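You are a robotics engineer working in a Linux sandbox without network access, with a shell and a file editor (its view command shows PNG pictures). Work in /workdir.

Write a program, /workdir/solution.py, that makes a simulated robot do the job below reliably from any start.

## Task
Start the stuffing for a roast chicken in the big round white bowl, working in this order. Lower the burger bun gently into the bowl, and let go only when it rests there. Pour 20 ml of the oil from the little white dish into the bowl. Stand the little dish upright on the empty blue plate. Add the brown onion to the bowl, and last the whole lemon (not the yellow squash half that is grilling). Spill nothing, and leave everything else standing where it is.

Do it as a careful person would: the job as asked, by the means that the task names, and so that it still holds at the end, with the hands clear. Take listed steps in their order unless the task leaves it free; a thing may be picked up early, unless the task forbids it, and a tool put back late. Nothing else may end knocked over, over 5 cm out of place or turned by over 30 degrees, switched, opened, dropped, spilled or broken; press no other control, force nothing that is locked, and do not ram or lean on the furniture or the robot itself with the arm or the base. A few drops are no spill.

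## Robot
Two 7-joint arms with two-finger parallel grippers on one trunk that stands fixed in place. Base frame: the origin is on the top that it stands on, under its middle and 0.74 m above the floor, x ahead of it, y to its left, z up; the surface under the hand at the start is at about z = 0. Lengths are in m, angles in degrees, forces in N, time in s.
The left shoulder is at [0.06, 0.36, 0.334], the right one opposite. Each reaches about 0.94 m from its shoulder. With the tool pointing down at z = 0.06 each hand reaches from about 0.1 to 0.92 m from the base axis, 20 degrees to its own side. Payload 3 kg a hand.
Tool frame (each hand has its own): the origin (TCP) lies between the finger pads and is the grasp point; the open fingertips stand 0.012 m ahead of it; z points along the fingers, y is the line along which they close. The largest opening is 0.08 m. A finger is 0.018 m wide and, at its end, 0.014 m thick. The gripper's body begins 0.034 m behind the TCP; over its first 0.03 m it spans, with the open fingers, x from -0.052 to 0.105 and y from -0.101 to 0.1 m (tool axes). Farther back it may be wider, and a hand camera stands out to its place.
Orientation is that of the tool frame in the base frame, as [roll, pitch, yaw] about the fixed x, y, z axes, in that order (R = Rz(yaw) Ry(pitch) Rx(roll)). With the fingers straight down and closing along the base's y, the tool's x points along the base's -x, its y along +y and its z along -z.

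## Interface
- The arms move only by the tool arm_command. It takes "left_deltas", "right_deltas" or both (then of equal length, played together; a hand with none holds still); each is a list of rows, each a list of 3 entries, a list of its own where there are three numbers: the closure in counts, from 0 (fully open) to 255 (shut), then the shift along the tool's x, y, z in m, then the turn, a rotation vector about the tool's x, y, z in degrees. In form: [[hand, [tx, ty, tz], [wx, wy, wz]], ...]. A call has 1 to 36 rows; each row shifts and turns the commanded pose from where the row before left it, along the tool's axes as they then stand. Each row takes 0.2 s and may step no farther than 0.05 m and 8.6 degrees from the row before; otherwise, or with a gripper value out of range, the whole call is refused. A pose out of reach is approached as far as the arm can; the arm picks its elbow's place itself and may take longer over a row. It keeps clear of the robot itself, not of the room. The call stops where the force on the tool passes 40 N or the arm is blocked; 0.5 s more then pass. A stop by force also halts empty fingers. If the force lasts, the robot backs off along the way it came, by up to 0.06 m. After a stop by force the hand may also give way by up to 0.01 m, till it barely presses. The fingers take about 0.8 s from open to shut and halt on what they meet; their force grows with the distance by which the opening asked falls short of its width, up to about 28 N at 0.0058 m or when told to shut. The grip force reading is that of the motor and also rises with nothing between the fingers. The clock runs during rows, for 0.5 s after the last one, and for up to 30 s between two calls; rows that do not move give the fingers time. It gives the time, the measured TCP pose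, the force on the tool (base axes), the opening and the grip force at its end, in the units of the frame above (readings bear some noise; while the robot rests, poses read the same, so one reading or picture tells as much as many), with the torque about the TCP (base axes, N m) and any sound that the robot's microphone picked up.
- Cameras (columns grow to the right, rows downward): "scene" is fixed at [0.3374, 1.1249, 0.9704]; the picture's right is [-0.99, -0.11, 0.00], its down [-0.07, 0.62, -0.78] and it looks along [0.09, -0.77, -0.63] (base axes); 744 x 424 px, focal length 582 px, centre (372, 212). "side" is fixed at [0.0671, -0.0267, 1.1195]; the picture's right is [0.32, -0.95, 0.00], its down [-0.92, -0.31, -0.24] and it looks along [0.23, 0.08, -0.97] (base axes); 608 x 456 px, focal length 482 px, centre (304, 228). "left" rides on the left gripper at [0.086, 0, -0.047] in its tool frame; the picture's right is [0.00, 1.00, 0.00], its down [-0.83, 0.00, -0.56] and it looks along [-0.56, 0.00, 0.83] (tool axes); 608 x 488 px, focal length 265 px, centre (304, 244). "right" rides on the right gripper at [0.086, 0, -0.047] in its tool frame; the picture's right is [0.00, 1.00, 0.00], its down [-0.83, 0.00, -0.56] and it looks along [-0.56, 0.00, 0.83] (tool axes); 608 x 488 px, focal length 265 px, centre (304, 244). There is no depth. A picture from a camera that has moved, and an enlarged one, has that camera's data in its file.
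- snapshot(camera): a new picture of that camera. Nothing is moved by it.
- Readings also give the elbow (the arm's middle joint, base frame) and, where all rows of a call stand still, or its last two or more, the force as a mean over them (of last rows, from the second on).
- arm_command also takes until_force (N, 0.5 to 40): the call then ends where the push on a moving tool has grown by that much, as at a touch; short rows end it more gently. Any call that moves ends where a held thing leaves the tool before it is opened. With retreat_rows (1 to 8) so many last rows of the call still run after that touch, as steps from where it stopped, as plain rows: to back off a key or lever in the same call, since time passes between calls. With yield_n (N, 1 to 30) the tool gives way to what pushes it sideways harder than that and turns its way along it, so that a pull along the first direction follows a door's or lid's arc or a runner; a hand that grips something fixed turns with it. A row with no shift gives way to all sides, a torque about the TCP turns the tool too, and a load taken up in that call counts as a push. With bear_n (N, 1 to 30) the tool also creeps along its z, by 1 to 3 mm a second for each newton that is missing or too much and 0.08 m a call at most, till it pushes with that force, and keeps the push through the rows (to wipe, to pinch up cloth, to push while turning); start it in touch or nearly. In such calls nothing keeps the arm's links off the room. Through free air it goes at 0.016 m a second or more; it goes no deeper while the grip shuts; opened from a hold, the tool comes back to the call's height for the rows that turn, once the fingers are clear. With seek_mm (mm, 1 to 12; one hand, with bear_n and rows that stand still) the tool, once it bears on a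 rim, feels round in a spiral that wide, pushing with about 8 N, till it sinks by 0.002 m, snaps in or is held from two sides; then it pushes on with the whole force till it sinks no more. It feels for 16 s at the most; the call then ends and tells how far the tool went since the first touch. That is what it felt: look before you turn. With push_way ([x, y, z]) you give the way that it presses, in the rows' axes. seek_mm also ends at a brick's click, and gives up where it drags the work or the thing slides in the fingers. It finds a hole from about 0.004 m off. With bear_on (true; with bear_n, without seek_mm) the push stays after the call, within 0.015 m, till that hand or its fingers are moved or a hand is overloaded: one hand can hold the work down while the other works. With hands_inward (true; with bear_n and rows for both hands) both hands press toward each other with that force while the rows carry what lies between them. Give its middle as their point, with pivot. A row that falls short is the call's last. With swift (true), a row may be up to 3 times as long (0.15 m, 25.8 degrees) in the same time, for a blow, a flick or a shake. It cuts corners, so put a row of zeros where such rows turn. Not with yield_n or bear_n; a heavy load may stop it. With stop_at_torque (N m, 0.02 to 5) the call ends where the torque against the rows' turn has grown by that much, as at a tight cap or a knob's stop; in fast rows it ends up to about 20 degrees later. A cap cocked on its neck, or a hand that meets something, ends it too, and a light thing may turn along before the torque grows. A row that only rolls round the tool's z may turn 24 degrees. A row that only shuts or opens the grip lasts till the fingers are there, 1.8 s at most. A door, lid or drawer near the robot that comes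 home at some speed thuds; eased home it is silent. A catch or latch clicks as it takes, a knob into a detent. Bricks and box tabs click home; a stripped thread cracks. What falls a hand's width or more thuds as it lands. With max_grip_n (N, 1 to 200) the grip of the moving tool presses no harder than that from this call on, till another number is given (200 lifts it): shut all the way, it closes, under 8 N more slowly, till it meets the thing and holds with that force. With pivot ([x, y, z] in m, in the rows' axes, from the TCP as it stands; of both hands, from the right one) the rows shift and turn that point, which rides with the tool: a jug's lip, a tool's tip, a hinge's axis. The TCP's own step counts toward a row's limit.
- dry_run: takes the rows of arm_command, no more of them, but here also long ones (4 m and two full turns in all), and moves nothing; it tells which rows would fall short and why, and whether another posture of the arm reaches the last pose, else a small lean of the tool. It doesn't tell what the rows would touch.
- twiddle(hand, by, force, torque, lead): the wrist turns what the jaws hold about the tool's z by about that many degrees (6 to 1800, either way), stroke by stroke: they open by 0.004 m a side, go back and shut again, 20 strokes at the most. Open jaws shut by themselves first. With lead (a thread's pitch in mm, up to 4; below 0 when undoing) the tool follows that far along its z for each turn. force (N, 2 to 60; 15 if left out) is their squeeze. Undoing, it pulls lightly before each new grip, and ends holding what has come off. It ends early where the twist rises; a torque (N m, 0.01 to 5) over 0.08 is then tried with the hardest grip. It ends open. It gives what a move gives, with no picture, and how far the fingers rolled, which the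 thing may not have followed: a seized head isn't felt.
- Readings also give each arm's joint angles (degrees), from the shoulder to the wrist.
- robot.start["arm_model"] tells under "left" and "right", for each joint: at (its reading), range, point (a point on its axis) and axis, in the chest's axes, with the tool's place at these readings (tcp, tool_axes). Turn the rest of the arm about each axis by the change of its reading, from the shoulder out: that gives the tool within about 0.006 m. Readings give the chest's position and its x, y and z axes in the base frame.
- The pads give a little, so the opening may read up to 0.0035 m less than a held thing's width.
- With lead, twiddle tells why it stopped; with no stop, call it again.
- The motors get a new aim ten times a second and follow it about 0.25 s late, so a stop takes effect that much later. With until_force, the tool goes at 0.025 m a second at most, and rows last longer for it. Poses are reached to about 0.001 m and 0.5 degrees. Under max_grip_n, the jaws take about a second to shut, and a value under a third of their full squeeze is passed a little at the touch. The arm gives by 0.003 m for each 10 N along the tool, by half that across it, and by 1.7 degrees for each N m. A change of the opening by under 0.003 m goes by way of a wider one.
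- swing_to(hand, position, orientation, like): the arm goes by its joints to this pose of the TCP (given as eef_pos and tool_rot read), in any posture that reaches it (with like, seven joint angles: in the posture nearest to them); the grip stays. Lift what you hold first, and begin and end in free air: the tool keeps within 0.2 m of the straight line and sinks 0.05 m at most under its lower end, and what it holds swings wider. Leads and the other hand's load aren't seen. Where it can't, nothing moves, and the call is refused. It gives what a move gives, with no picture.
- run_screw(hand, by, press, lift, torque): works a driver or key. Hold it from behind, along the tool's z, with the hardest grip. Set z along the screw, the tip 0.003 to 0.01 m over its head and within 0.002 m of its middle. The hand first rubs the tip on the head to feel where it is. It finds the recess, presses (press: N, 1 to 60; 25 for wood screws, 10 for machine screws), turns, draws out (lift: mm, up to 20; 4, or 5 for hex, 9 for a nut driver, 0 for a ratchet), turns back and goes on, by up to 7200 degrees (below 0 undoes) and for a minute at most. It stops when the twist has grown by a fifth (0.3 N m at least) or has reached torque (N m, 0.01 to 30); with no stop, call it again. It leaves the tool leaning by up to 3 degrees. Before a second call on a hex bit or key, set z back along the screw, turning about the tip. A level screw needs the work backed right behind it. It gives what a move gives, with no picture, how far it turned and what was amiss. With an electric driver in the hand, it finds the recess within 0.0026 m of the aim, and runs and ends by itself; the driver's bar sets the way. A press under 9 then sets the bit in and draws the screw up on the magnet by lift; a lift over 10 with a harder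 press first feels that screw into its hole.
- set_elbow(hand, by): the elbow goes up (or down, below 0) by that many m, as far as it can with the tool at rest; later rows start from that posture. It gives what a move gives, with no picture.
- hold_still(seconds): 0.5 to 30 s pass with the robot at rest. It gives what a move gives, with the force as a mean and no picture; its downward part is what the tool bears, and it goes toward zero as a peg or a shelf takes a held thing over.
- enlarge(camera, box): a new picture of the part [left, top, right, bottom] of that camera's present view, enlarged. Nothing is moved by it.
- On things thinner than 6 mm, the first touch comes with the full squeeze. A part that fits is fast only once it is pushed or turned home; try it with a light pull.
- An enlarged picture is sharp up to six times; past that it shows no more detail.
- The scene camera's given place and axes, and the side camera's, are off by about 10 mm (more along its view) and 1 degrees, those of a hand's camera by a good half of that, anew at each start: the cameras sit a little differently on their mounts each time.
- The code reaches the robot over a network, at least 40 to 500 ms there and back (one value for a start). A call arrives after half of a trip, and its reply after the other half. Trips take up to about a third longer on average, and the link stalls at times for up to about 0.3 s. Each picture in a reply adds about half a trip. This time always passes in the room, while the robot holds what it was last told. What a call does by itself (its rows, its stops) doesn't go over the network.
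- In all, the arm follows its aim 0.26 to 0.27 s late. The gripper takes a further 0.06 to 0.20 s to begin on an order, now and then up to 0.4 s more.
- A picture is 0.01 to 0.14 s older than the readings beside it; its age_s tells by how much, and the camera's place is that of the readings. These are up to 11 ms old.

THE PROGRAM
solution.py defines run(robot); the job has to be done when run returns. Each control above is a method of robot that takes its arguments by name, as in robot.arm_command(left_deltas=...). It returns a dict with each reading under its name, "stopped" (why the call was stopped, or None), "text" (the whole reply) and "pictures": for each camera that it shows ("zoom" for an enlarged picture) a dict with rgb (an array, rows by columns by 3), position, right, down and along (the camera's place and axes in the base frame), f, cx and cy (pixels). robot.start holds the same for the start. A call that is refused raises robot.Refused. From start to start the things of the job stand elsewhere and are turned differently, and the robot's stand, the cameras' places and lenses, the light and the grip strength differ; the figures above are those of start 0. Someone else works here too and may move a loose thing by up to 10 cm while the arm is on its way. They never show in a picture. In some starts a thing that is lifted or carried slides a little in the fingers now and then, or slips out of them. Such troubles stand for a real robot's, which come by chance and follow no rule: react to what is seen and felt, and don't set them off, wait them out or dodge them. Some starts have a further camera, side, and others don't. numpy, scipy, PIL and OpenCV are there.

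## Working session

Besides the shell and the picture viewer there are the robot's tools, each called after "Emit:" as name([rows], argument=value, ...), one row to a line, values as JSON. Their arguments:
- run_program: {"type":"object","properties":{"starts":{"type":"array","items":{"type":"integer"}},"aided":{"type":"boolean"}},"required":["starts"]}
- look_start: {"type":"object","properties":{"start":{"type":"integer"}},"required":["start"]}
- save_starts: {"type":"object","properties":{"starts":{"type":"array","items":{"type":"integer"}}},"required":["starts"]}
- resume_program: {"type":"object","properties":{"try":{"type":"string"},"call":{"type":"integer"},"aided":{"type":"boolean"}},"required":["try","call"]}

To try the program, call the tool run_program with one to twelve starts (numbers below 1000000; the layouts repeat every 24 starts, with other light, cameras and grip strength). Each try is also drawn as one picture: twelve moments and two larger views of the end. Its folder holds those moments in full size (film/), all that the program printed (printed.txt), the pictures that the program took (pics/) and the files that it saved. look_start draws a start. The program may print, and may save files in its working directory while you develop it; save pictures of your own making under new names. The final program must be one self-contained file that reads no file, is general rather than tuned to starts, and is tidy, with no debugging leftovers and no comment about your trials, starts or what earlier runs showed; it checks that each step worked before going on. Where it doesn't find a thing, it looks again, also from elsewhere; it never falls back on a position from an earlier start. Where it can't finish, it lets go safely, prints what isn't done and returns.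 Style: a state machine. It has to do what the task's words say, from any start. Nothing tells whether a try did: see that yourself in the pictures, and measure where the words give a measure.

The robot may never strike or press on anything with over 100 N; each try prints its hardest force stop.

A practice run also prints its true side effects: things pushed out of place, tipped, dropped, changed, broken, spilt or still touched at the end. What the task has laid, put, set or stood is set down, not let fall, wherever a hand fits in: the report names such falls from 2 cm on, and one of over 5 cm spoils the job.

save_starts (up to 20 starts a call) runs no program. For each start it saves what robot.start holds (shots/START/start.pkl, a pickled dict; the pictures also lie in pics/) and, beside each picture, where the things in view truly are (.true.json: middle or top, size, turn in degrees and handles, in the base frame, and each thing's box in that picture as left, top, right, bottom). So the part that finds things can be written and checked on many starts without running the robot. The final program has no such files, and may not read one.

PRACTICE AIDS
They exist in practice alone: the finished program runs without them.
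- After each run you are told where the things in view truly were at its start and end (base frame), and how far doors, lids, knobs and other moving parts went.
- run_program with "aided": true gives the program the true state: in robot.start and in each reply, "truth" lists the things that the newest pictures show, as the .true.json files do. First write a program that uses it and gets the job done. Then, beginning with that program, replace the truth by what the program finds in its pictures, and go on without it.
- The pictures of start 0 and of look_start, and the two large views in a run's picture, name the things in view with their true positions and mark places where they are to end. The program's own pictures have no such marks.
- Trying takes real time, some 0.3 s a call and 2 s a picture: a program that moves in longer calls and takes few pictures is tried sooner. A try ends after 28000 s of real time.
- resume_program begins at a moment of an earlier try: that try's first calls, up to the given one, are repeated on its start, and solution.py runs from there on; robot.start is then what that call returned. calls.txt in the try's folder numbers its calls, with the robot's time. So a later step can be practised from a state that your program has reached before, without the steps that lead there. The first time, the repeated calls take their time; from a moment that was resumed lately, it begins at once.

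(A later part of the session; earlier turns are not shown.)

```bash
cd /workdir; cat dev/src/d_vision.py dev/src/e_oil.py
```

```text
# ---------------------------------------------------------------- seeing

def read_at(image, pixels):
    """An image's values at (column, row) places, which may lie between pixels or beyond its border."""
    return ndimage.map_coordinates(image, [pixels[..., 1], pixels[..., 0]], order=1, mode="nearest")


class Eye:
    """A hand camera's mount in the tool frame: as it is given, and as it has been found to be."""

    def __init__(self, picture, pose):
        self.given_frame = np.array([picture[key] for key in ("right", "down", "along")]) @ axes(pose)
        self.given_place = (np.array(picture["position"]) - pose[:3]) @ axes(pose)
        self.shift, self.turn = np.zeros(3), np.zeros(3)

    def placed(self, tcp, tool):
        """The camera's position and axes in the base frame."""
        tool = tool @ Rotation.from_rotvec(self.turn).as_matrix()
        return tcp + tool @ (self.given_place + self.shift), self.given_frame @ tool.T


class View:
    """A hand camera's picture, balanced on its own white."""

    def __init__(self, picture, eye, gap):
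        self.eye, self.gap = eye, gap
        given = np.array([picture[key] for key in ("right", "down", "along")])
        self.tool = Rotation.from_matrix(given.T @ eye.given_frame).as_matrix()
        self.tcp = np.array(picture["position"]) - self.tool @ eye.given_place
        self.focus, self.middle = picture["f"], np.array([picture["cx"], picture["cy"]]) - 0.5
        self.rgb = cv2.GaussianBlur(np.asarray(picture["rgb"], np.float32), (0, 0), 0.8)
        most, least = self.rgb.max(2), self.rgb.min(2)
        white = np.median(self.rgb[(least >= 0.7 * most) & (most >= 0.6 * np.percentile(least, 90))], axis=0)
        self.colour = self.rgb / np.maximum(np.nan_to_num(white), 1.0)
        self.hue, self.saturation, self.value = cv2.split(cv2.cvtColor(self.colour, cv2.COLOR_RGB2HSV))
        self.place()

    def place(self):
        """Take over the mount as it is known now, and mark what the fingers hide."""
        self.position, self.frame = self.eye.placed(self.tcp, self.tool)
        self.hidden = np.ones(self.hue.shape, np.uint8)
        self.hidden[3:-25, 3:-3] = 0
        for side in (-1, 1):
            finger = [(x, side * (self.gap / 2 + y), z) for x in (-0.0115, 0.0115)
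                      for y, z in ((-0.002, 0.012), (0.015, 0.012), (-0.002, -0.04), (0.034, -0.04))]
            self.hide(finger)

    def hide(self, points):
        """Mark as hidden what lies behind these points of the tool frame."""
        corners = self.pixels(self.tcp + points @ self.tool.T)
        cv2.fillConvexPoly(self.hidden, cv2.convexHull(corners.astype(np.int32)), 1)

    def pixels(self, points):
        seen = (points - self.position) @ self.frame.T
        return self.middle + self.focus * seen[..., :2] / np.maximum(seen[..., 2:], 1e-3)

    def rays(self, pixels):
        flat = (pixels - self.middle) / self.focus
        rays = np.concatenate([flat, np.ones_like(flat[..., :1])], -1) @ self.frame
        return rays / length(rays)[..., None]

    def sample(self, image, points, outside=0.0):
        """What the image holds where the points appear."""
        pixels = self.pixels(points)
        return ndimage.map_coordinates(np.asarray(image, np.float32), [pixels[..., 1], pixels[..., 0]],
                                       order=1, cval=outside)

    def colour_slopes(self, lines):
        """How each colour changes from point to point along lines of pixels."""
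        tones = np.stack([read_at(np.sqrt(plane), lines) for plane in cv2.split(self.colour)], -1)
        return ndimage.gaussian_filter1d(tones, 2, axis=1, order=1)

    def shows(self, points):
        return self.sample(self.hidden, points, 1.0) < 0.5

    def mask(self, name):
        """Pixels in that thing's colour."""
        low, high, strength = HUES[name]
        return (self.hue > low) & (self.hue < high) & (self.saturation > strength) & (self.value > 0.2)


def outlines(view, name, off_grill=False):
    """For each patch in that food's colour, the rays along its edge; off_grill leaves out those on a dark ground."""
    coloured = view.mask(name) & (view.hidden == 0)
    mask = cv2.morphologyEx(coloured.astype(np.uint8), cv2.MORPH_CLOSE, np.ones((5, 5)))
    mask = cv2.morphologyEx(mask, cv2.MORPH_OPEN, np.ones((5, 5)))
    cut = cv2.dilate(view.hidden, np.ones((7, 7)))
    warmth = view.colour[..., 0] - view.colour[..., 2]
    steps = np.linspace(-3, 4, 15)
    for edge in cv2.findContours(mask, cv2.RETR_EXTERNAL, cv2.CHAIN_APPROX_NONE)[0]:
        patch = cv2.drawContours(np.zeros_like(mask), [edge], 0, 1, cv2.FILLED) > 0
        if patch.sum() < 200 or coloured[patch].mean() < 0.85:
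            continue
        if np.median(warmth[patch]) < WARMTH[name] or np.median(view.saturation[patch]) < 0.48:
            continue
        edge = edge[np.linspace(0, len(edge), int(np.clip(len(edge) / 4, 80, 160)), endpoint=False).astype(int), 0]
        along = np.roll(edge, -2, 0) - np.roll(edge, 2, 0)
        outward = along[:, ::-1] * [-1, 1] / (length(along)[:, None] + 1e-6)
        lines = edge[:, None] + steps[:, None] * outward[:, None]
        fall = np.maximum(-np.gradient(read_at(warmth, lines), axis=1), 1e-4)
        sharp = edge + outward * (fall ** 3 @ steps / (fall ** 3).sum(1))[:, None]
        sharp = sharp[cut[edge[:, 1], edge[:, 0]] == 0]
        beside = read_at(view.value, edge + 6 * outward)
        if len(sharp) >= 40 and not (off_grill and np.mean(beside < 0.35) > 0.6):
            yield view.rays(sharp)


def fit_food(view, name, rays, at, axis):
    """The food near this place whose silhouette runs along the rays; its quality is the share of it found."""
    shape = SHAPES[name]
    steps = np.linspace(-0.045, 0.045, 19)[:, None, None]

    def placed(values):
        return Thing(name, values[:3], heading(bearing(axis) + 1000 * values[3]) if shape.lying else UP)

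    def misses(values, rays):
        nearest = rays @ (values[:3] - view.position)
        return placed(values).distance(view.position + (nearest[:, None] + steps) * rays).min(0)

    values = np.r_[at, 0.0] if shape.lying else at
    for scale in (0.005, 0.0015):
        near = rays[np.abs(misses(values, rays)) < 3.5 * scale]
        if len(near) < 20:
            return Thing(name, at, axis, 0.0)
        values = least_squares(lambda v: np.r_[misses(v, near), 0.04 * (v[:3] - at)], values,
                               loss="cauchy", f_scale=scale, max_nfev=25).x
    thing = placed(values)
    sight = thing.at - view.position
    close = rays[np.abs(misses(values, rays)) < 0.002 + 0.003 * length(sight)]
    side = np.cross(sight, view.frame[0])
    around = np.arctan2(close @ side * length(sight), close @ np.cross(sight, side))
    thing.quality = len(set(np.floor(around * 8 / np.pi))) / 16
    return thing


def find_foods(view, name):
    """All patches of a picture that have this food's colour, shape and size."""
    shape, found = SHAPES[name], []
    for rays in outlines(view, name, off_grill=True):
        sight = rays.mean(0) / length(rays.mean(0))
        spread = np.median(length(rays - sight))
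        at = view.position + sight * np.median(length(shape.outline)) / spread
        if not -0.15 < at[2] < 0.3:
            continue
        axis = UP
        if shape.lying:
            level = view.position + rays * (at[2] - view.position[2]) / rays[:, 2:]
            axis = np.linalg.svd(level - level.mean(0))[2][0]
        thing = fit_food(view, name, rays, at, axis)
        if thing.quality >= 0.55:
            found.append(thing)
    return found


def fit_vessel(view, name, at):
    """The standing vessel whose rim shows near this place; its quality is the share found of the rim in view."""
    radius, height = RIMS[name]
    spokes = heading(np.arange(0.0, 360.0, 4.0))
    grain = max(0.0012, length(at - view.position) / view.focus * 0.8)
    steps = np.linspace(-6, 6, 37) * grain
    centre = at + height * UP
    for _ in range(3):
        points = centre + (radius + steps)[:, None] * spokes[:, None]
        if name == "plate":
            marks = -ndimage.gaussian_filter1d(view.sample(view.saturation, points), 3, order=1) * 3
        else:
            marks = -ndimage.gaussian_filter1d(view.sample(view.colour[..., 1], points), 3, order=2) * 9
        marks *= np.exp(-(steps / grain / 7) ** 2)
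        shown = view.shows(points[:, 18])
        usable = shown & (marks.max(1) > 0.003)
        if usable.sum() < 25:
            return Thing(name, at, quality=0.0)
        out, slopes = steps[marks.argmax(1)][usable], np.c_[spokes[usable, :2], np.ones(usable.sum())]
        fit = least_squares(lambda v: np.r_[slopes @ v - out, v[2]], np.zeros(3), loss="cauchy", f_scale=grain)
        centre[:2] += fit.x[:2]
    close = np.abs(fit.fun[:-1]) < 0.6 * grain + 0.015 * radius
    return Thing(name, centre - height * UP, quality=close.sum() / (0.8 * shown.sum() + 0.2 * len(spokes)))


def coloured_as(view, thing):
    """Whether a vessel shows its own colours: blue, white, or white round oil."""
    radius, height = RIMS[thing.name]
    spokes = heading(np.arange(0.0, 360.0, 10.0))

    def share(mask, size, z):
        points = thing.at + z * UP + size * radius * spokes
        return np.sum((view.sample(mask, points) > 0.5) & view.shows(points)) / max(12, view.shows(points).sum())

    white = (view.saturation < 0.2) & (view.value > 0.55)
    if thing.name == "plate":
        return share(view.mask("plate"), 0.9, height) > 0.6
    if thing.name == "bowl":
        return share(white, 0.95, height) > 0.6
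    oil = view.mask("dish") & (view.colour[..., 0] - view.colour[..., 2] < WARMTH["lemon"])
    return share(white, 1.0, height) > 0.6 and share(oil, 0.35, 0.022) > 0.6


def find_vessels(view, name, foot):
    """All circles of this vessel's size and colours in a picture, for a vessel that stands at that height."""
    radius, height = RIMS[name]
    cell = radius / 16 if name == "dish" else 0.004
    xs, ys = np.arange(0.0, 0.95, cell), np.arange(-0.85, 0.7, cell)
    plane = np.stack(np.meshgrid(xs, ys, [foot + height], indexing="ij"), -1)[:, :, 0]
    blur = max(0.3, 0.4 * cell * view.focus / view.position[2])
    flat = view.sample(cv2.GaussianBlur(view.colour[..., 1], (0, 0), blur), plane)
    dx, dy = np.gradient(flat)
    seen = ndimage.binary_erosion(view.shows(plane), iterations=2)
    grain = (dx + 1j * dy) ** 2 / (dx ** 2 + dy ** 2 + 0.012 ** 2) * seen
    span = np.arange(-int(radius / cell) - 4, int(radius / cell) + 5)
    offsets = span[:, None] + 1j * span
    ring = np.exp(-(np.abs(offsets) - radius / cell) ** 2 / 2)
    ring = ring / ring.sum() * np.exp(2j * np.angle(offsets))
    votes = sum(cv2.filter2D(part(grain), -1, part(ring), borderType=cv2.BORDER_CONSTANT)
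                for part in (np.real, np.imag))
    peaks = np.argwhere((votes > 0.2) & (votes == ndimage.maximum_filter(votes, 15)))
    found = []
    for i, j in peaks[np.argsort(-votes[tuple(peaks.T)])][:20]:
        guess = Thing(name, [xs[i], ys[j], foot])
        if coloured_as(view, guess):
            thing = fit_vessel(view, name, guess.at)
            if thing.quality >= 0.6:
                found.append(thing)
    return found


def find(view, name, foot=0.0):
    """Everything in a picture that looks like this thing and is at a height where it can be."""
    found = find_foods(view, name) if name in FOODS else find_vessels(view, name, foot)
    return [thing for thing in found if -0.02 < thing.at[2] < (0.19 if name == "bun" else 0.1)]


def find_again(view, known):
    """The thing where it was, or else near there; None if this picture does not show it."""
    if known.name in FOODS:
        rays = np.concatenate([np.zeros((0, 3)), *outlines(view, known.name)])
        guesses = known.at + np.r_[[np.zeros(3)], 0.022 * heading(np.arange(0.0, 360.0, 60.0))]
        found = [fit_food(view, known.name, rays, guess, known.axis) for guess in guesses]
        found = [thing for thing in found if thing.quality >= 0.5 and abs(thing.at[2] - known.at[2]) < 0.025]
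    else:
        found = [fit_vessel(view, known.name, known.at)]
        found = [thing for thing in found if thing.quality >= 0.6 and coloured_as(view, thing)]
    if not found or max(thing.quality for thing in found) < 0.75:
        found += [thing for thing in find(view, known.name, known.at[2]) if apart(thing.at, known.at) < 0.15]
    return max(found, key=lambda thing: thing.quality - 3 * length(thing.at - known.at), default=None)


def find_in_bowl(views, name, bowl):
    """A food that lies in the bowl, where others may hide a part of it; None unless two pictures agree on it."""
    views, found = [view for view in views if view.shows(bowl.at[None])[0]], []
    for view in sorted(views, key=lambda view: apart(view.position, bowl.at))[:4]:
        rays = np.concatenate([np.zeros((0, 3)), *outlines(view, name)])
        guesses = bowl.at + 0.045 * UP + 0.045 * heading(np.arange(0.0, 360.0, 30.0))
        found.append(max((fit_food(view, name, rays, guess, UP) for guess in guesses), key=lambda thing: thing.quality))
    found = [thing for thing in found if thing.quality >= 0.55 and 0.02 < thing.at[2] < 0.1]
    return next((a for a, b in itertools.combinations(found, 2) if length(a.at - b.at) < 0.025), None)


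def agreed(views, name):
    """The sightings (view, thing) of one thing on which the most pictures agree."""
    sightings = [(view, thing) for view in views for thing in find(view, name)]
    groups = [[(view, thing) for view, thing in sightings if length(thing.at - middle.at) < 0.03]
              for _, middle in sightings]
    groups = [group for group in groups if len({id(view) for view, _ in group}) >= 2]
    return max(groups, key=lambda group: sum(thing.quality for _, thing in group), default=[])


# A dish's section, with points as radius + height * 1j: the circles of its lip and belly, and its inner wall.
DISH_LIP, DISH_BELLY = (0.0407 + 0.0285j, 0.0015), (0.0182 + 0.0265j, 0.023)
DISH_INSIDE = np.array([20 + 3j, 27.5 + 7.5j, 33 + 12.5j, 36.2 + 17.5j, 38 + 22.5j, 39 + 30j]) / 1000.0
OIL_AT_LEVEL = ((0.006, 0.0098, 0.0134, 0.01925, 0.024), (0.0, 4.0, 14.0, 35.0, 55.0))     # m, and ml


def spokes_about(axis, step):
    return Rotation.align_vectors([axis], [UP])[0].apply(heading(np.arange(0.0, 360.0, step)))


def dish_edges(dish, camera):
    """Points and directions of a dish's silhouette and of its near lip's inner edge, and which are the latter."""
    spokes = spokes_about(dish.axis, 4.0)
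    eye = spokes @ (camera - dish.at) + 1j * dish.axis @ (camera - dish.at)

    def grazed(centre, size, way):
        aside = np.arccos(np.minimum(size / abs(eye - centre), 1.0))
        return centre + size * np.exp(1j * (np.angle(eye - centre) + way * aside))

    lip, belly, inner = grazed(*DISH_LIP, -1), grazed(*DISH_BELLY, -1), grazed(*DISH_LIP, 1)
    near = eye.real > DISH_LIP[0].real
    edges = np.r_[np.where(belly.imag < 0.0245, belly, lip), inner[near]][:, None]
    is_inner, spokes = np.arange(len(edges)) >= len(spokes), np.r_[spokes, spokes[near]]
    return dish.at + edges.real * spokes + edges.imag * dish.axis, np.cross(dish.axis, spokes), is_inner


def fit_dish(view, dish):
    """The dish at or near the fingers, from a close guess; its quality is the share found of its edges in view."""
    def motion(values):
        values = values * [0.003, 0.001, 0.008, 0.14, 0.07]       # shifts along and turns about the tool's axes
        return Rotation.from_rotvec(view.tool[:, :2] @ values[3:]), view.tcp + view.tool @ values[:3]

    def misses(values):
        turn, pivot = motion(values)
        moved = view.pixels(pivot + turn.apply(points - view.tcp)) - pixels
        return np.r_[((moved * across).sum(1) - found)[usable], 0.1 * values]

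    for reach in (7.0, 4.0, 2.0):
        points, along, is_inner = dish_edges(dish, view.position)
        pixels, steps = view.pixels(points), np.arange(-reach, reach + 0.1, 0.25)
        tangent = view.pixels(points + 0.001 * along) - pixels
        across = tangent[:, ::-1] * [-1, 1] / length(tangent)[:, None]
        slopes = view.colour_slopes(pixels[:, None] + steps[:, None] * across[:, None])
        marks = np.where(is_inner[:, None], slopes[..., 2], length(slopes)) * np.exp(-0.7 * (steps / reach) ** 2)
        found = steps[marks.argmax(1)]
        usable = view.shows(points) & (np.abs(found) < reach) & (marks.max(1) > 0.001)
        fit = least_squares(misses, np.zeros(5), loss="cauchy", f_scale=reach / 6, max_nfev=20)
        turn, pivot = motion(fit.x)
        quality = np.sum(np.abs(fit.fun[:-5]) < 0.7) / max(40, view.shows(points).sum())
        dish = Thing("dish", pivot + turn.apply(dish.at - view.tcp), turn.apply(dish.axis), quality)
    return dish


def oil_in(view, dish):
    """The ml of oil in a dish that is about level, told by the first edge below its far lip; None if none shows."""
    spokes = spokes_about(dish.axis, 4.0)
    spokes = spokes[spokes @ (dish.at - view.position) > 0.03, None]
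    levels = np.arange(0.024, 0.004, -0.0001)
    heights = levels - np.interp(levels, DISH_INSIDE.imag, DISH_INSIDE.real) * spokes[..., 2] / dish.axis[2]
    radii = np.interp(heights, DISH_INSIDE.imag, DISH_INSIDE.real)
    lines = dish.at + heights[..., None] * dish.axis + radii[..., None] * spokes
    shown = view.shows(lines).all(1)
    marks = shown @ np.tanh(length(view.colour_slopes(view.pixels(lines))) / 0.012) / max(12, shown.sum())
    edges = levels[(marks > 0.33) & (marks == ndimage.maximum_filter(marks, 5))]
    return np.interp(edges[0], *OIL_AT_LEVEL) if len(edges) else None
```

```bash
cd /workdir; ls -lt dev | head -40; for f in dev/exp_*.py; do echo "== $f"; cat $f | head -40; done; cat dev/dbg.py
```

```text
total 222996
-rw-r--r-- 1 agent agent    72115 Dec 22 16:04 solution_final_candidate.py
-rw-r--r-- 1 agent agent     1171 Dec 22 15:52 t_lemon.py
-rw-r--r-- 1 agent agent     1669 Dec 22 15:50 t_onion.py
drwxr-xr-x 2 agent agent     4096 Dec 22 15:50 rooms
-rw-r--r-- 1 agent agent      776 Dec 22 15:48 mkrooms.py
-rw-r--r-- 1 agent agent    71655 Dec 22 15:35 solution_run046.py
-rw-r--r-- 1 agent agent     1504 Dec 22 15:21 t_add.py
-rw-r--r-- 1 agent agent      162 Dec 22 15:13 exp_bunonly.py
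-rw-r--r-- 1 agent agent     1729 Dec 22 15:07 measure.py
-rw-r--r-- 1 agent agent    71200 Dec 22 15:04 solution_run042.py
drwxr-xr-x 2 agent agent     4096 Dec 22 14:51 src_bak_ctx8
-rw-r--r-- 1 agent agent      856 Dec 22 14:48 t_watch.py
-rw-r--r-- 1 agent agent      334 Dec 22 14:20 exp_hand.py
-rw-r--r-- 1 agent agent     1455 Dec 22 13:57 exp_faults.py
-rw-r--r-- 1 agent agent     5070 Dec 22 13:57 dbg.py
drwxr-xr-x 2 agent agent     4096 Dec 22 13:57 src_bak_ctx7
-rw-r--r-- 1 agent agent     1729 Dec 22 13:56 t_pads2.py
-rw-r--r-- 1 agent agent 95561136 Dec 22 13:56 padcases.pkl
-rw-r--r-- 1 agent agent      719 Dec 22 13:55 t_pads.py
-rw-r--r-- 1 agent agent      811 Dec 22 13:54 t_cal.py
-rw-r--r-- 1 agent agent  1348429 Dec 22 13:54 v.png
-rw-r--r-- 1 agent agent     2081 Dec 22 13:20 exp_dish7.py
-rw-r--r-- 1 agent agent     3434 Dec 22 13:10 e_oil_old.py
-rw-r--r-- 1 agent agent      438 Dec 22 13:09 slides.py
-rw-r--r-- 1 agent agent     3374 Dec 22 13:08 t_oil4.py
-rw-r--r-- 1 agent agent     1132 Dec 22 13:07 oilcases.py
-rw-r--r-- 1 agent agent     1027 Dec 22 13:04 exp_pour2.py
-rw-r--r-- 1 agent agent     1430 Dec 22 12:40 exp_bun.py
-rw-r--r-- 1 agent agent     2078 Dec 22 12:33 exp_yield.py
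-rw-r--r-- 1 agent agent     1824 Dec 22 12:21 exp_dish6.py
drwxr-xr-x 2 agent agent     4096 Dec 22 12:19 src
drwxr-xr-x 2 agent agent     4096 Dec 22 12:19 src_bak_ctx4
-rw-r--r-- 1 agent agent     1852 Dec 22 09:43 exp_dish5.py
-rw-r--r-- 1 agent agent     2630 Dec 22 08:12 exp_dish4.py
-rw-r--r-- 1 agent agent     1502 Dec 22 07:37 t_oil3.py
-rw-r--r-- 1 agent agent     1454 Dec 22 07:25 exp_pour.py
-rw-r--r-- 1 agent agent      819 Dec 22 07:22 t_oil2.py
-rw-r--r-- 1 agent agent     1610 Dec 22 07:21 t_oil.py
== dev/exp_bun.py

def run(robot):
    global _SPY,_JOB
    _SPY=_Spy(robot); _JOB=J=Job(_SPY); J.survey()
    C=lambda n: np.array(_SPY.raw[n]['centre'])
    for name,until in (('bun',330),('lemon',520)):
        at=J.room[name].at; J.todo=[name]
        J.arm=arm=min(J.arms,key=lambda a:J.grip_costs(a.imagined(a.over(at)),name)[1].min()); J.stand_aside(J.arms[arm is J.arms[0]]); J.swing(arm,arm.over(at)); arm.opening=GRIPS[name].opening
        route=J.reachable(*J.grip_costs(arm,name)); J.travel(route[0]); J.move(route[1:],SLOW); home=C(name); g0=route[-1]; out=''
        while _SPY.last['t']<until and len(out)<25:
            _SPY.n=0; g=shifted(g0,(C(name)-home)*[1,1,0]); J.play({arm:[g]},SLOW)
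            if name=='bun': J.squeeze(name)
            else: arm.opening=0; J.play({arm:[]},max_grip_n=15)
            gap=arm.gap; st=J.play({arm:[shifted(g,.07*UP)]},SLOW,True)
            if st or C(name)[2]<home[2]+.04:
                J.rest(1); out+='X g%.0f at %s -> %s'%(gap*1e3,_f(arm.pose[:3]-g[:3]),_f(C(name)-home))
                arm.opening=GRIPS[name].opening; J.play({arm:[]})
                if length(C(name)-home)>.015: break
                continue
            J.play({arm:[shifted(g0,.002*UP)]},SLOW,True); arm.opening=GRIPS[name].opening; J.play({arm:[]}); out+='.'
            if length(C(name)-home)>.015: out+='off'+_f(C(name)-home); break
        _b.print(name,out); J.play({arm:[backed(arm.aim,.08)]},STEADY)
== dev/exp_bunonly.py

_ns=Job.next_step
def _ns2(self):
    if self.todo[0]!='bun' or self.setbacks>=2: return None
    return _ns(self)
_ns2.__name__='next_step'; Job.next_step=_ns2
== dev/exp_dish.py

CONF=[(.016,.037,17,8),(.016,.037,17,14),(.013,.0355,18,8),(.02,.0385,16,8)]
def run(robot):
    global _SPY,_JOB
    _SPY=_Spy(robot); _JOB=J=Job(_SPY); J.survey(); J.todo.remove('bun')
    arm=J.arm=J.arms[1]; J.stand_aside(J.arms[0]); J.swing(arm,arm.over(J.room['dish'].at))
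    route=J.reachable(*J.grip_costs(arm,'dish')); side=np.sign(route[-1,5]); toward=route[-1,3]+90*side
    def state():
        t=_SPY.raw['dish']; c=np.array(t['centre']); return (c-arm.pose[:3])@axes(arm.pose),t.get('tilt',0),c
    for z,r,lean,force in CONF:
        c=np.array(_SPY.raw['dish']['centre']); c[2]=0
        if (_SPY.raw['dish'].get('tilt') or 0)>10: break
        g=backed(leaning(c+z*UP-r*heading(toward),toward,lean,side),.012); g=arm.unwound(g)
        arm.opening=.02; J.travel(backed(g,.06)); J.feel([g],4.0,SLOW); arm.opening=0; J.play({arm:[]},max_grip_n=force); J.rest(1)
        _b.print('conf',z,force,_SPY.last['right_gripper_force'],'closed gap',arm.gap,'miss',_f(arm.pose[:3]-g[:3]),'moved',_f(state()[2]-c))
        up=shifted(g,.07*UP); J.play({arm:[up]},SLOW,True); last=state()[0]; _b.print('  lifted',_f(last),state()[1],'gap',arm.gap,'t',_SPY.t)
        for k in range(22):
            st=J.play({arm:[shifted(up,[.05*(-1)**k,0,.06*(k%2)])]*1+[up]},(.014,4),True); s=state()
            if length(s[0]-last)>.0018 or st: _b.print('  t',_SPY.t,_f(s[0]),'tilt',s[1],'gap',arm.gap,(st or '')[:70]); last=s[0]
            if arm.gap<.001 or s[0][2]>.036: break
        _b.print('  end t',_SPY.t,_f(state()[0]),state()[1],arm.gap)
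        if arm.gap>.001: J.feel([shifted(g,-.003*UP)],2.0,SLOW)
        arm.opening=.02; J.play({arm:[]}); J.play({arm:[backed(arm.aim,.06)]},SLOW); J.rest(1)
== dev/exp_dish2.py

def run(robot):
    global _SPY,_JOB
    _SPY=_Spy(robot); _JOB=J=Job(_SPY); J.survey(); J.todo=['lemon']
    J.pick(); arm=J.arm
    def state(n):
        t=_SPY.raw[n]; c=np.array(t['centre']); return (c-arm.pose[:3])@axes(arm.pose),t.get('tilt',0),c
    def carry(n,count,still=False):
        up=arm.aim.copy(); last=state(n)[0]; _b.print(n,'still' if still else 'moving','from t',_SPY.t,_f(last),arm.gap)
        for k in range(count):
            st=None
            if still: _SPY.hold_still(seconds=3)
            else: st=J.play({arm:[shifted(up,[.05*(-1)**k,0,.06*(k%2)])]*1+[up]},(.014,4),True)
            arm.read(_SPY.last); s=state(n)
            if length(s[0]-last)>.0018 or st: _b.print('  t',_SPY.t,_f(s[0]),'tilt',s[1],'gap',arm.gap,(st or '')[:70]); last=s[0]
            if arm.gap<.001 or s[0][2]>.036: break
        _b.print('  end t',_SPY.t,_f(state(n)[0]),state(n)[1],arm.gap)
    carry('lemon',36)
    J.feel([shifted(arm.aim,-.09*UP)],2.0,SLOW); J.let_go(.08); J.move([]); J.move([backed(arm.aim,.1)]); J.room['lemon'].at[2]=.029
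    J.todo=['oil']; GRIPS['dish']=GRIPS['dish']._replace(force=10); J.pick(); arm=J.arm
    carry('dish',50,True); carry('dish',25)
    J.feel([shifted(arm.aim,-.09*UP)],2.0,SLOW); J.let_go(.02); J.move([]); J.move([backed(arm.aim,.1)])
== dev/exp_dish3.py

CONF={'C7':(.0175,.0378,16,7,0),'C4':(.0175,.0378,16,4,0),'P37':(.0155,.037,17,7,37),'P37f':(.0155,.037,17,16,37),'P20':(.0162,.0372,17,7,20)}
def run(robot):
    global _SPY,_JOB
    _SPY=_Spy(robot); _JOB=J=Job(_SPY); J.survey(); J.todo.remove('bun')
    arm=J.arm=J.arms[1]; J.stand_aside(J.arms[0]); J.swing(arm,arm.over(J.room['dish'].at))
    route=J.reachable(*J.grip_costs(arm,'dish')); side=np.sign(route[-1,5]); toward0=route[-1,3]+90*side
    def state():
        t=_SPY.raw['dish']; c=np.array(t['centre']); return (c-arm.pose[:3])@axes(arm.pose),t.get('tilt',0) or 0,c
    out={k:[] for k in CONF}; home=state()[2]*[1,1,0]; first=True
    for az in (0,-17,9,-8,19,-25):
      for key,(z,r,lean,force,pitch) in CONF.items():
        _SPY.n=0; _SPY.t=0; toward=toward0+az
        c=state()[2]*[1,1,0]
        if state()[1]>10 or length(c-home)>.06: break
        def pose(c):
            g=leaning(c+z*UP-r*heading(toward),toward,lean,side); R0=axes(g); R=R0@Rotation.from_euler('y',pitch,degrees=True).as_matrix()
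            if R[2,0]<0: R=R0@Rotation.from_euler('y',-pitch,degrees=True).as_matrix()
            ph=np.radians(pitch); p=g[:3]-R0[:,2]*(.012*np.cos(ph)+.009*np.sin(ph))
            return arm.unwound(np.r_[p,Rotation.from_matrix(R@DOWNWARD).as_euler('ZYX',degrees=True)]),R0[:,2]
        g,way=pose(c); arm.opening=.02
        if first: J.travel(shifted(g,-.04*way)); first=False
        else: J.play({arm:[shifted(g,-.04*way)]},STEADY)
        J.rest(); J.play({arm:[g]},SLOW,True,until_force=4.0); miss=(arm.pose[:3]-g[:3])[2]
        arm.opening=.005; J.play({arm:[]},max_grip_n=force)
        arm.opening=0; J.play({arm:[]},max_grip_n=force); J.rest(1); g0=arm.gap
        up=shifted(pose(home)[0],.02*UP); J.play({arm:[shifted(g,.02*UP),up]},SLOW); a=state(); g1=arm.gap
        for k in range(8):
            if arm.gap<.001: break
            J.play({arm:[shifted(up,[.035,0,.01]),shifted(up,[-.035,0,.0]),up]},(.014,4),True)
        b=state(); down=lambda s:(s[0]@axes(arm.pose).T@way)*1e3
        out[key].append('%+.0f g%.1f/%.1f z%.0f>%.0f t%d>%d'%(miss*1e3,g0*1e3,arm.gap*1e3,down(a),down(b),a[1],b[1]))
        J.play({arm:[shifted(up,-(b[2][2]-.0155)*UP)]},SLOW); arm.opening=.02; J.play({arm:[]}); J.play({arm:[shifted(arm.aim,-.04*way)]},SLOW)
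    for k,v in out.items(): _b.print(k,' | '.join(v))
== dev/exp_dish4.py

def run(robot):
    global _SPY,_JOB
    _SPY=_Spy(robot); _JOB=J=Job(_SPY); J.survey(); J.todo.remove('bun')
    arm=J.arm=J.arms[1]; J.stand_aside(J.arms[0]); J.swing(arm,arm.over(J.room['dish'].at))
    route=J.reachable(*J.grip_costs(arm,'dish')); side=np.sign(route[-1,5]); toward0=route[-1,3]+90*side
    def state():
        t=_SPY.raw['dish']; c=np.array(t['centre']); return ((c-arm.pose[:3])@axes(arm.pose))[2]*1e3,t.get('tilt',0) or 0,c
    home=state()[2]*[1,1,0]; first=True; T=0; rng=np.random.default_rng(0); kinds=['still','slow','fast','vert','yaw']; n=0
    tot={k:[] for k in kinds+['lift']}
    for grip in range(40):
        T=max(T,_SPY.last['t']); _SPY.n=0
        if T>800: break
        toward=toward0+rng.uniform(-20,20); c=state()[2]*[1,1,0]
        if state()[1]>10 or length(c-home)>.07: break
        pose=lambda c: arm.unwound(backed(leaning(c+.0178*UP-.0376*heading(toward),toward,16,side),.012))
        g=pose(c); arm.opening=.02
        if first: J.travel(backed(g,.04)); first=False
        else: J.play({arm:[backed(g,.03)]},STEADY)
        J.rest(); J.play({arm:[g]},SLOW,True,until_force=4.0)
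        arm.opening=.005; J.play({arm:[]},max_grip_n=8)
        arm.opening=0; J.play({arm:[]},max_grip_n=8); f=J.rest(1); g0=arm.gap
        up=shifted(pose(home),.02*UP); z0=state()[0]; J.play({arm:[shifted(g,.02*UP),up]},SLOW); z=z1=state()[0]
        tot['lift'].append(z-z0); line='t%.0f az%.0f g%.1f F%.1f z%.1f lift%+.1f:'%(T,toward-_SPY.raw['dish']['yaw'],g0*1e3,f,z0,z-z0)
        for k in range(10):
            if arm.gap<.001 or z-z1>3 or z>29 or g0>.0065: break
            kind=kinds[n%5]; n+=1; s=np.arange(1,36)/35; _SPY.n=0
            if kind=='still':
                for _ in range(8): J.play({arm:[]})
            else:
                if kind=='slow': W=[shifted(up,.006*np.sin(2*np.pi*x)*heading(toward0)) for x in s]
                if kind=='fast': W=[shifted(up,.03*(heading(720*(x-np.sin(2*np.pi*x)/2/np.pi)+toward0)-heading(toward0))*.8) for x in s]
                if kind=='vert': W=[shifted(up,.012*(1-np.cos(8*np.pi*x))*UP) for x in s]
                if kind=='yaw': W=[up+[0,0,0,10*np.sin(4*np.pi*x),0,0] for x in s]
                J.play({arm:W},(.04,8))
            d=state()[0]-z; z+=d; tot[kind].append(d); line+=' %s%s'%(kind[0:2],'%+.1f/g%.1f'%(d,arm.gap*1e3) if abs(d)>1.5 else '')
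        _b.print(line)
        J.play({arm:[shifted(up,-max(0,min(.02,state()[2][2]-.0155))*UP)]},SLOW); arm.opening=.02; J.play({arm:[]}); J.play({arm:[backed(arm.aim,.03)]},SLOW)
    for k,v in tot.items(): _b.print(k,len(v),'slides',np.round([x for x in v if x>1.5],1))
== dev/exp_dish5.py

def run(robot):
    global _SPY,_JOB
    _SPY=_Spy(robot); _JOB=J=Job(_SPY); J.survey(); J.todo.remove('bun')
    arm=J.arm=J.arms[1]; J.stand_aside(J.arms[0]); J.swing(arm,arm.over(J.room['dish'].at))
    route=J.reachable(*J.grip_costs(arm,'dish')); side=np.sign(route[-1,5]); toward0=route[-1,3]+90*side
    def state():
        t=_SPY.raw['dish']; c=np.array(t['centre']); return ((c-arm.pose[:3])@axes(arm.pose))[2]*1e3,t.get('tilt',0) or 0,c
    home=state()[2]*[1,1,0]; first=True; rng=np.random.default_rng(int(home[0]*1e3)); ok=[]
    for grip in range(40):
        T=_SPY.last['t']; _SPY.n=0
        if T>640: break
        toward=toward0+rng.uniform(-20,20); c=state()[2]*[1,1,0]
        if state()[1]>10 or length(c-home)>.07: break
        pose=lambda c: arm.unwound(backed(leaning(c+.0178*UP-.0376*heading(toward),toward,16,side),.012))
        g=pose(c); arm.opening=.02
        if first: J.travel(backed(g,.04)); first=False
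        else: J.play({arm:[backed(g,.025)]},STEADY)
        J.play({arm:[g]},SLOW,True)
        arm.opening=.005; J.play({arm:[]},max_grip_n=8)
        arm.opening=0; J.play({arm:[]},max_grip_n=8); f=J.rest(1); g0=arm.gap; Z=[state()[0]]; G=[g0]; h=0
        if g0<.0065:
          for h,pace in ((.005,CREEP),(.015,SLOW),(.03,SLOW),(.06,SLOW)):
            J.play({arm:[shifted(g,h*UP)]},pace); Z.append(state()[0]); G.append(arm.gap)
            if arm.gap<.001 or Z[-1]>31: break
        if g0>.0065 or Z[-1]-Z[0]>1.8: _b.print('#%d t%.0f az%.0f F%.1f'%(grip,T,toward-_SPY.raw['dish']['yaw'],f),'z',np.round(Z),'gap',np.round(np.array(G)*1e3,1),'tilt',state()[1])
        ok.append(g0)
        if arm.gap>.001: J.play({arm:[shifted(pose(home),(h-state()[2][2]+.0155)*UP)]},(.012,3),True)
        arm.opening=.02; J.play({arm:[]}); J.play({arm:[backed(arm.aim,.025)]},(.012,3))
    _b.print('grips',len(ok))
== dev/exp_dish6.py

CONF={'z178f16':(.0178,16),'z178full':(.0178,200),'z200f10':(.020,10)}
def run(robot):
    global _SPY,_JOB
    _SPY=_Spy(robot); _JOB=J=Job(_SPY); J.survey(); J.todo.remove('bun')
    arm=J.arm=J.arms[1]; J.stand_aside(J.arms[0]); J.swing(arm,arm.over(J.room['dish'].at))
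    route=J.reachable(*J.grip_costs(arm,'dish')); side=np.sign(route[-1,5]); toward0=route[-1,3]+90*side
    def state():
        t=_SPY.raw['dish']; c=np.array(t['centre']); return ((c-arm.pose[:3])@axes(arm.pose))[2]*1e3,t.get('tilt',0) or 0,c
    home=state()[2]*[1,1,0]; first=True; rng=np.random.default_rng(int(home[0]*1e3)); out={k:[] for k in CONF}
    for grip in range(60):
        T=_SPY.last['t']; _SPY.n=0; key=list(CONF)[grip%len(CONF)]; z,force=CONF[key]
        if T>620: break
        toward=toward0+rng.uniform(-20,20); c=state()[2]*[1,1,0]
        if state()[1]>10 or length(c-home)>.08: break
        pose=lambda c: arm.unwound(backed(leaning(c+z*UP-(.0376+.29*(z-.0178))*heading(toward),toward,16,side),.012))
        g=pose(c); arm.opening=.02
        if first: J.travel(backed(g,.04)); first=False
        J.play({arm:[backed(g,.025),g]},(.012,7))
        arm.opening=.005; J.play({arm:[]},max_grip_n=8)
        arm.opening=0; J.play({arm:[]},max_grip_n=force); f=J.rest(.5); g0=arm.gap; z0=state()[0]
        if g0<.0065:
            J.play({arm:[shifted(g,.06*UP)]},SLOW); a=state(); b=a
            if arm.gap>.001: J.play({arm:[shifted(pose(home),(.06-a[2][2]+.0165)*UP)]},(.012,3),True); b=state()
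            out[key].append('.' if max(a[0],b[0])-z0<1.8 and z0<27+1e3*(z-.0178) else '[%d g%.1f %.0f>%.0f>%.0f]'%(grip,g0*1e3,z0,a[0],b[0]))
        else: out[key].append('W')
        arm.opening=.02; J.play({arm:[]}); J.play({arm:[backed(arm.aim,.025)]},(.014,3))
    for k,v in out.items(): _b.print(k,len(v),''.join(v))
== dev/exp_dish7.py

CONF={'now':(.0178,8,16,.0376)}
LIMIT=420
def run(robot):
    global _SPY,_JOB
    _SPY=_Spy(robot); _JOB=J=Job(_SPY); J.survey(); J.todo.remove('bun')
    arm=J.arm=J.arms[1]; J.stand_aside(J.arms[0]); J.swing(arm,arm.over(J.room['dish'].at))
    route=J.reachable(*J.grip_costs(arm,'dish')); side=np.sign(route[-1,5]); toward0=route[-1,3]+90*side
    def state():
        t=_SPY.raw['dish']; c=np.array(t['centre']); return ((c-arm.pose[:3])@axes(arm.pose))[2]*1e3,t.get('tilt',0) or 0,c
    home=state()[2]*[1,1,0]; first=True; rng=np.random.default_rng(int(home[0]*1e3)); out={k:[] for k in CONF}
    for grip in range(80):
        T=_SPY.last['t']; _SPY.n=0; key=list(CONF)[grip%len(CONF)]; z,force,lean,r=CONF[key]
        if T>LIMIT: break
        toward=toward0+rng.uniform(-20,20); c=state()[2]*[1,1,0]
        if state()[1]>10 or length(c-home)>.08: break
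        pose=lambda c: arm.unwound(backed(leaning(c+z*UP-r*heading(toward),toward,lean,side),.012))
        g=pose(c); arm.opening=.02
        if first: J.travel(backed(g,.04)); first=False
        J.play({arm:[backed(g,.025),g]},(.012,7))
        arm.opening=.005; J.play({arm:[]},max_grip_n=8)
        arm.opening=0; J.play({arm:[]},max_grip_n=force); f=J.rest(.5); g0=arm.gap; Z=[state()[0]]
        if g0<.0065:
            J.play({arm:[shifted(g,.06*UP)]},SLOW); Z.append(state()[0])
            for k in range(2):
                if arm.gap>.001:
                    J.play({arm:[shifted(g,.09*UP+.02*heading(toward)),shifted(g,.04*UP-.02*heading(toward)),shifted(g,.06*UP)]},STEADY,True); Z.append(state()[0])
            a=state()
            if arm.gap>.001: J.play({arm:[shifted(pose(home),(.06-a[2][2]+.0165)*UP)]},(.012,3),True); Z.append(state()[0])
            out[key].append('.' if max(Z)-Z[0]<1.8 else '[%d g%.1f %s]'%(grip,g0*1e3,'>'.join('%.0f'%x for x in Z)))
        else: out[key].append('W')
        arm.opening=.02; J.play({arm:[]}); J.play({arm:[backed(arm.aim,.025)]},(.014,3))
    for k,v in out.items(): _b.print(k,len(v),''.join(v))
    open('log.txt','w').write('\n'.join(_LOG)+'\n')
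== dev/exp_faults.py

# ---- practice-only fault injection: wrong beliefs (as if a thing had been moved) and one drop of the dish over the plate
_rng=None; _done=set()
def _misplace(J,name,key):
    global _rng
    if key in _done: return
    _done.add(key)
    if _rng is None: _rng=np.random.default_rng(int(J.robot.start['left_eef_pos'][0]*1e4))
    th=J.room[name]; best=[]
    others=[o for n,o in J.room.items() if n not in (name,'table',*J.riders(name))]+J.robot_parts[J.arm.name]
    for k in range(12):
        d=_rng.uniform(.04,.1)*heading(_rng.uniform(0,360))
        p=np.r_[th.at[:2]+d[:2],.03]
        best.append((min(min(float(o.distance(p[None])[0]) for o in others)-th.shape.radius,.03),k,d))
    d=max(best,key=lambda b:b[:2])[2]
    for n in [name]+J.riders(name): J.room[n].at+=d
    print('   FAKE',name,_f(d))
_gc=Job.grip_costs
def _gc2(self,arm,name):
    if arm is self.arm and arm in self.arms: _misplace(self,name,name)
    return _gc(self,arm,name)
Job.grip_costs=_gc2
_dl=Job.carry
def _dl2(self):
    target=next(self.onward(self.held))[0][0]
    _misplace(self,target,self.todo[0]+'>')
    return _dl(self)
_dl2.__name__='carry'; Job.carry=_dl2
_sd=Job.set_down
def _sd2(self,pose):
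    if self.held.name=='dish' and self.todo[0]=='dish' and 'drop' not in _done:
        _done.add('drop'); self.arm.opening=.02; self.move([]); 
        self.let_go(); self.dish_fell=True; raise Setback('FAKE drop')
    return _sd(self,pose)
Job.set_down=_sd2
== dev/exp_hand.py

# ---- practice only: force one hand-over for each thing, and giving up with the lemon in the hand
_done=set(); _c=Job.carry
def carry(self):
    k=self.todo[0]
    if k not in _done and k!='dish':
        _done.add(k); return self.hand_over
    if k=='lemon': self.setbacks=99; return self.carry
    return _c(self)
Job.carry=carry
== dev/exp_pour.py

def run(robot):
    global _SPY,_JOB
    _SPY=_Spy(robot); _JOB=J=Job(_SPY); J.survey(); J.todo.remove('bun'); spot=J.room['dish'].at.copy()
    final={10:28.,11:31.3,15:35.,2:31.3}[FINAL_KEY(_SPY)]
    J.pick(); arm=J.arm; H=J.held; _b.print('gap',arm.gap,'oil',H.oil)
    yaw=arm.aim[3]; toward=yaw+90*H.side
    def pose(t):
        level=axes(np.r_[np.zeros(3),H.upright(yaw)]); lip=H.offset+(.03*UP+.042*heading(toward))@level
        return H.pose_with(lip,spot+.042*heading(toward)+.11*UP,H.upright(yaw,t))
    def see(tag):
        H.oil.clear(); v=View(_SPY.snapshot(camera=arm.name)['pictures'][arm.name],J.eyes[arm],arm.gap); o,a=H.gripped
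        d=fit_held_dish(v,Thing('dish',v.tcp+v.tool@o,v.tool@a)); t=_SPY.raw['dish']
        _b.print(tag,'true tilt',t.get('tilt'),'seen %.1f q%.2f'%(np.degrees(np.arccos(d.axis[2])),d.quality),'inhand z true',_f((np.array(t['centre'])-arm.pose[:3])@axes(arm.pose)),'seen',_f((d.at+.015*d.axis-v.tcp)@v.tool),'oil',oil_in(v,d) if d.axis[2]>.99 else '')
    J.move([pose(0)],SLOW); J.rest(1); see('level')
    for t,wait in ((final-8,8),(final-4,10),(final,13)):
        J.move([pose(17)],SLOW); J.move([pose(t)],(.002,1.)); J.rest(wait); see('at %.1f'%t); J.move([pose(0)],(.008,3)); J.rest(2); see('   level')
    J.put_back()
def FINAL_KEY(s):
    c=s.raw['dish']['centre']; return min({10:(.247,-.287),11:(.44,-.239),15:(.285,-.424)}.items(),key=lambda kv:np.hypot(kv[1][0]-c[0],kv[1][1]-c[1]))[0]
== dev/exp_pour2.py

# experiment: the real pick and pour, but over the plate, so that the report tells the ml
_look_real=Job.look
def _look3(self,name):
    if name=='bowl':
        self.rest(); self.view(self.arm); return np.zeros(3)
    return _look_real(self,name)
Job.look=_look3
_next=Job.next_step
def next_step(self):
    if 'bun' in self.todo:
        self.todo.remove('bun'); self.room['realbowl']=copy.deepcopy(self.room['bowl'])
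        self.room['realbun']=copy.deepcopy(self.room['bun'])
        P=np.array([[x,y,.02] for x in np.arange(.36,.6,.01) for y in np.arange(-.4,.15,.01)])
        d=np.min([apart(P,self.room[k].at)-SHAPES[k].radius for k in SHAPES]+[self.room['clutter'].distance(P)-.05],0)
        p=P[d.argmax()]*[1,1,0]; print('spot',p,d.max())
        self.room['bowl'].at=p+[0,.042,0]; self.room['bun'].at=p+[0,.07,.036]
    if 'oil' not in self.todo:
        if self.held:
            self.put_back()
            self.rest(3.0); self.view(self.arm)
        return None
    return _next(self)
Job.next_step=next_step
== dev/exp_yield.py

def run(robot):
    arm=Arm(dict(robot.start,arm_model=MODEL),'left'); arm.opening=0
    def go(way,pace,**k):
        r=robot.arm_command(left_deltas=arm.rows(arm.aim,way,arm.opening,*pace)[:36],**k); arm.read(r); arm.aim=arm.pose
        print(r['t'],np.round(arm.pose*[1e3,1e3,1e3,1,1,1],1),r['left_wrist_force'],(r['stopped'] or '')[:90],[(t['name'][-5:],t['centre'],t.get('tilt')) for t in r.get('truth',[]) if t['name'] in('lemon','onion','white vegetable bowl','burger bun')])
    go([arm.aim],CREEP)
    go([shifted(arm.aim,-.04*UP)],CREEP,until_force=3.5,yield_n=1)
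    arm.opening=.07; go([arm.aim],CREEP); go([backed(arm.aim,.08)],SLOW)

MODEL={'left': {'at': [8.01, -0.99, 4.75, 114.03, 0.09, 66.95, 12.71], 'range': [[-164.0, 164.0], [-99.0, 99.0], [-164.0, 164.0], [6.0, 174.0], [-164.0, 164.0], [-33.0, 179.0], [-209.0, 119.0]], 'point': [[0.06, 0.36, 0.0], [0.06, 0.36, 0.0], [0.0546, 0.3608, 0.316], [0.1351, 0.3425, 0.3174], [0.5112, 0.2575, 0.243], [0.5112, 0.2575, 0.243], [0.597, 0.2381, 0.136]], 'axis': [[0.0, 0.0, -1.0], [0.1394, 0.9902, 0.0], [0.0171, -0.0024, -0.9999], [0.2209, 0.9753, 0.0014], [-0.8976, 0.2027, 0.3915], [0.2203, 0.9754, 0.0], [0.0, 0.0, 1.0]], 'slides': [False, False, False, False, False, False, False], 'tcp': [0.5971, 0.2381, 0.036], 'tool_axes': [[-1.0, 0.0002, 0.0], [0.0002, 1.0, 0.0], [0.0, 0.0, -1.0]]}, 'right': {'at': [13.82, -1.89, 5.87, 124.06, 0.23, 57.82, 19.58], 'range': [[-164.0, 164.0], [-99.0, 99.0], [-164.0, 164.0], [6.0, 174.0], [-164.0, 164.0], [-33.0, 179.0], [-209.0, 119.0]], 'point': [[0.06, -0.36, 0.0], [0.06, -0.36, 0.0], [0.0499, -0.3625, 0.3159], [0.1275, -0.3347, 0.3186], [0.475, -0.2108, 0.1839], [0.475, -0.2108, 0.1839], [0.558, -0.1814, 0.0769]], 'axis': [[0.0, 0.0, 1.0], [-0.2388, 0.9711, 0.0], [-0.0321, -0.0079, 0.9995], [-0.3369, 0.9415, -0.0034], [0.7975, 0.2834, -0.5325], [-0.3349, 0.9423, 0.0], [0.0, 0.0, -1.0]], 'slides': [False, False, False, False, False, False, False], 'tcp': [0.558, -0.1814, -0.0231], 'tool_axes': [[-1.0, 0.0002, 0.0], [0.0002, 1.0, 0.0], [0.0, 0.0, -1.0]]}}


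# ================= practice-only logging layer
import builtins as _b, traceback as _tb, os as _os
_LOG=[]
def print(*a):
    _LOG.append(' '.join(str(x) for x in a))
    if _ECHO: _b.print(_LOG[-1])
_ECHO=False
_TN={'burger bun':'bun','onion':'onion','lemon':'lemon','white vegetable bowl':'bowl','white oil dish':'dish','blue meat plate':'plate'}
def _f(v,k=1000): return '('+','.join('%d'%round(x*k) for x in v)+')'
class _Spy:
    def __init__(s,robot): s.r=robot; s.start=robot.start; s.Refused=robot.Refused; s.T={}; s.t=0; s.n=0; s.raw={}; s.see(robot.start,True); s.last=robot.start
    def see(s,r,quiet=False):
        for t in r.get('truth',[]):
            if t['name'] not in _TN and t['name'] not in ('drink can','olive oil bottle','pepper mill','salt shaker','barbecue sauce bottle','dial'): continue
            k=_TN.get(t['name'],t['name']); c=np.array(t['centre']); s.raw[k]=t
            if k in s.T and length(c-s.T[k])>0.0025 and not quiet:
                own=_JOB.held is not None and _JOB.held.name==k; e=''
                if own:
                    p=_JOB.arm; q=copy.copy(p); q.read(s.last); e='inhand'+_f((c-q.pose[:3])@axes(q.pose))
                print(f"      {'truth' if own else 'TRUTH'} {k} {_f(s.T[k])}->{_f(c)}", 'tilt %s'%t['tilt'] if t.get('tilt') else '',e)
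            if k not in s.T or length(c-s.T[k])>0.0025: s.T[k]=c
    def __getattr__(s,name):
        def call(**kw):
            if s.n>600 or (s.t>1400 and s.n>150): raise RuntimeError('practice cap')
            r=getattr(s.r,name)(**kw); s.n+=1; s.t=r.get('t',s.t)
            if 'left_eef_pos' in r: s.last=r
            if name=='dry_run':
                if 'every row is in reach' not in r['text']: print('   DRY:',r['text'][:260].replace('\n',' '))
            elif name in('arm_command','hold_still','swing_to') and _JOB.arm is not None:
                h=kw.get('hand') or ([k.split('_')[0] for k in kw if k.endswith('deltas')]+[_JOB.arm.name])[0]
                x={k:v for k,v in r.items() if 'sound' in k or 'heard' in k}
                print(f"    #{s.n} {s.t:.0f}s {name[:4]} {h[0]} {_f(r[h+'_eef_pos'])} gap {r[h+'_finger_gap']*1000:.1f}/{r.get(h+'_gripper_force')} F{r.get(h+'_mean force',r[h+'_wrist_force'])} J{_f(r[h+'_joint angles'],1)}",('STOP '+r['stopped'][:170]) if r.get('stopped') else '',('SOUND '+str(x)) if x else '')
            s.see(r); s.text=r.get('text','')
            return r
        return call
def _wrap(name):
    f=getattr(Job,name)
    def g(self,*a,**k):
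        print(f'== {name} #{_SPY.n} t={_SPY.t:.0f} todo={self.todo[:1]}'); return f(self,*a,**k)
    g.__name__=name; setattr(Job,name,g)
for _n in ('survey','put_back','pick','lay_bun','pour','stand_dish','add','finish','recover','give_up','check','seek','inspect','carry','hand_over','lower'):
    if hasattr(Job,_n): _wrap(_n)
_look=Job.look
def _look2(self,name,*a,**k):
    m=_look(self,name,*a,**k); th=self.room[name]; t=_SPY.raw.get(name); e=''
    if m is None: print(f'   look {name} #{_SPY.n} NOT SEEN'); return m
    if t:
        c=np.array(t['centre']); d=th.at-c
        if name in RIMS: d[2]=0
        if name=='onion': d[2]+=.013
        e='err'+_f(d)
    print(f'   look {name} #{_SPY.n} at{_f(th.at)} q{th.quality:.2f} {e}','MOVED'+_f(m) if length(m)>=MOVED else ''); return m
Job.look=_look2
_reach=Job.reachable
def _reach2(self,routes,cost):
    r=_reach(self,routes,cost)
    if r is None: print('   plan NONE best %.2f'%cost.min()); return r
    k=np.argmin(np.abs(routes[:,-1,:3]-r[-1,:3]).sum(1)+np.abs(wrap(routes[:,-1,3:]-r[-1,3:])).sum(1))
    print(f'   plan {self.arm.name} best {cost.min():.2f} took {cost[k]:.2f} end {_f(r[-1,:3])} {_f(r[-1,3:],1)}'); return r
Job.reachable=_reach2
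_play=Job.play
def _play2(self,*a,**k):
    r=_play(self,*a,**k)
    if r=='the arm fell short': print('   SHORT',_SPY.text[:400].replace('\n',' '))
    return r
Job.play=_play2
_watch=Held.watch
_oil=oil_in
def oil_in(view,dish):
    o=_oil(view,dish); print('   oil',o if o is None else round(o,1),'keep',_JOB.oil_to_keep and round(_JOB.oil_to_keep,1)); return o
def _watch2(self,view):
    _watch(self,view)
    if self.name=='dish':
        t=_SPY.raw.get('dish'); tr=(np.array(t['centre'])-view.tcp)@view.tool if t else np.zeros(3)
        print(f'   watch #{_SPY.n} true{_f(tr)} tilt {t and t.get("tilt")} held{_f(self.offset+.015*self.axis)} tilt {np.degrees(np.arccos((view.tool@self.axis)[2])):.1f}')
        _CASES.append(dict(n=_SPY.n,eye=dict(view.eye.__dict__),gap=view.gap,tcp=view.tcp,gripped=self.gripped,true=tr,tilt=t and t.get('tilt',0),poured=_JOB.oil_to_keep is not None,hand=_JOB.arm.name))
_CASES=[]
Held.watch=_watch2
def run(robot):
    global _SPY,_JOB
    _SPY=_Spy(robot); _JOB=Job(_SPY)
    try: _JOB.run()
    except Exception: print('CRASH',_tb.format_exc())
    _b.print(_LOG[-1][-300:] if not _LOG[-1].startswith('Amiss') else _LOG[-2]+_LOG[-1],'setbacks',sum(l.startswith('== recover') for l in _LOG))
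    import pickle; pickle.dump(_CASES,open('cases.pkl','wb'))
    open('log.txt','w').write('\n'.join(_LOG)+'\n')
```

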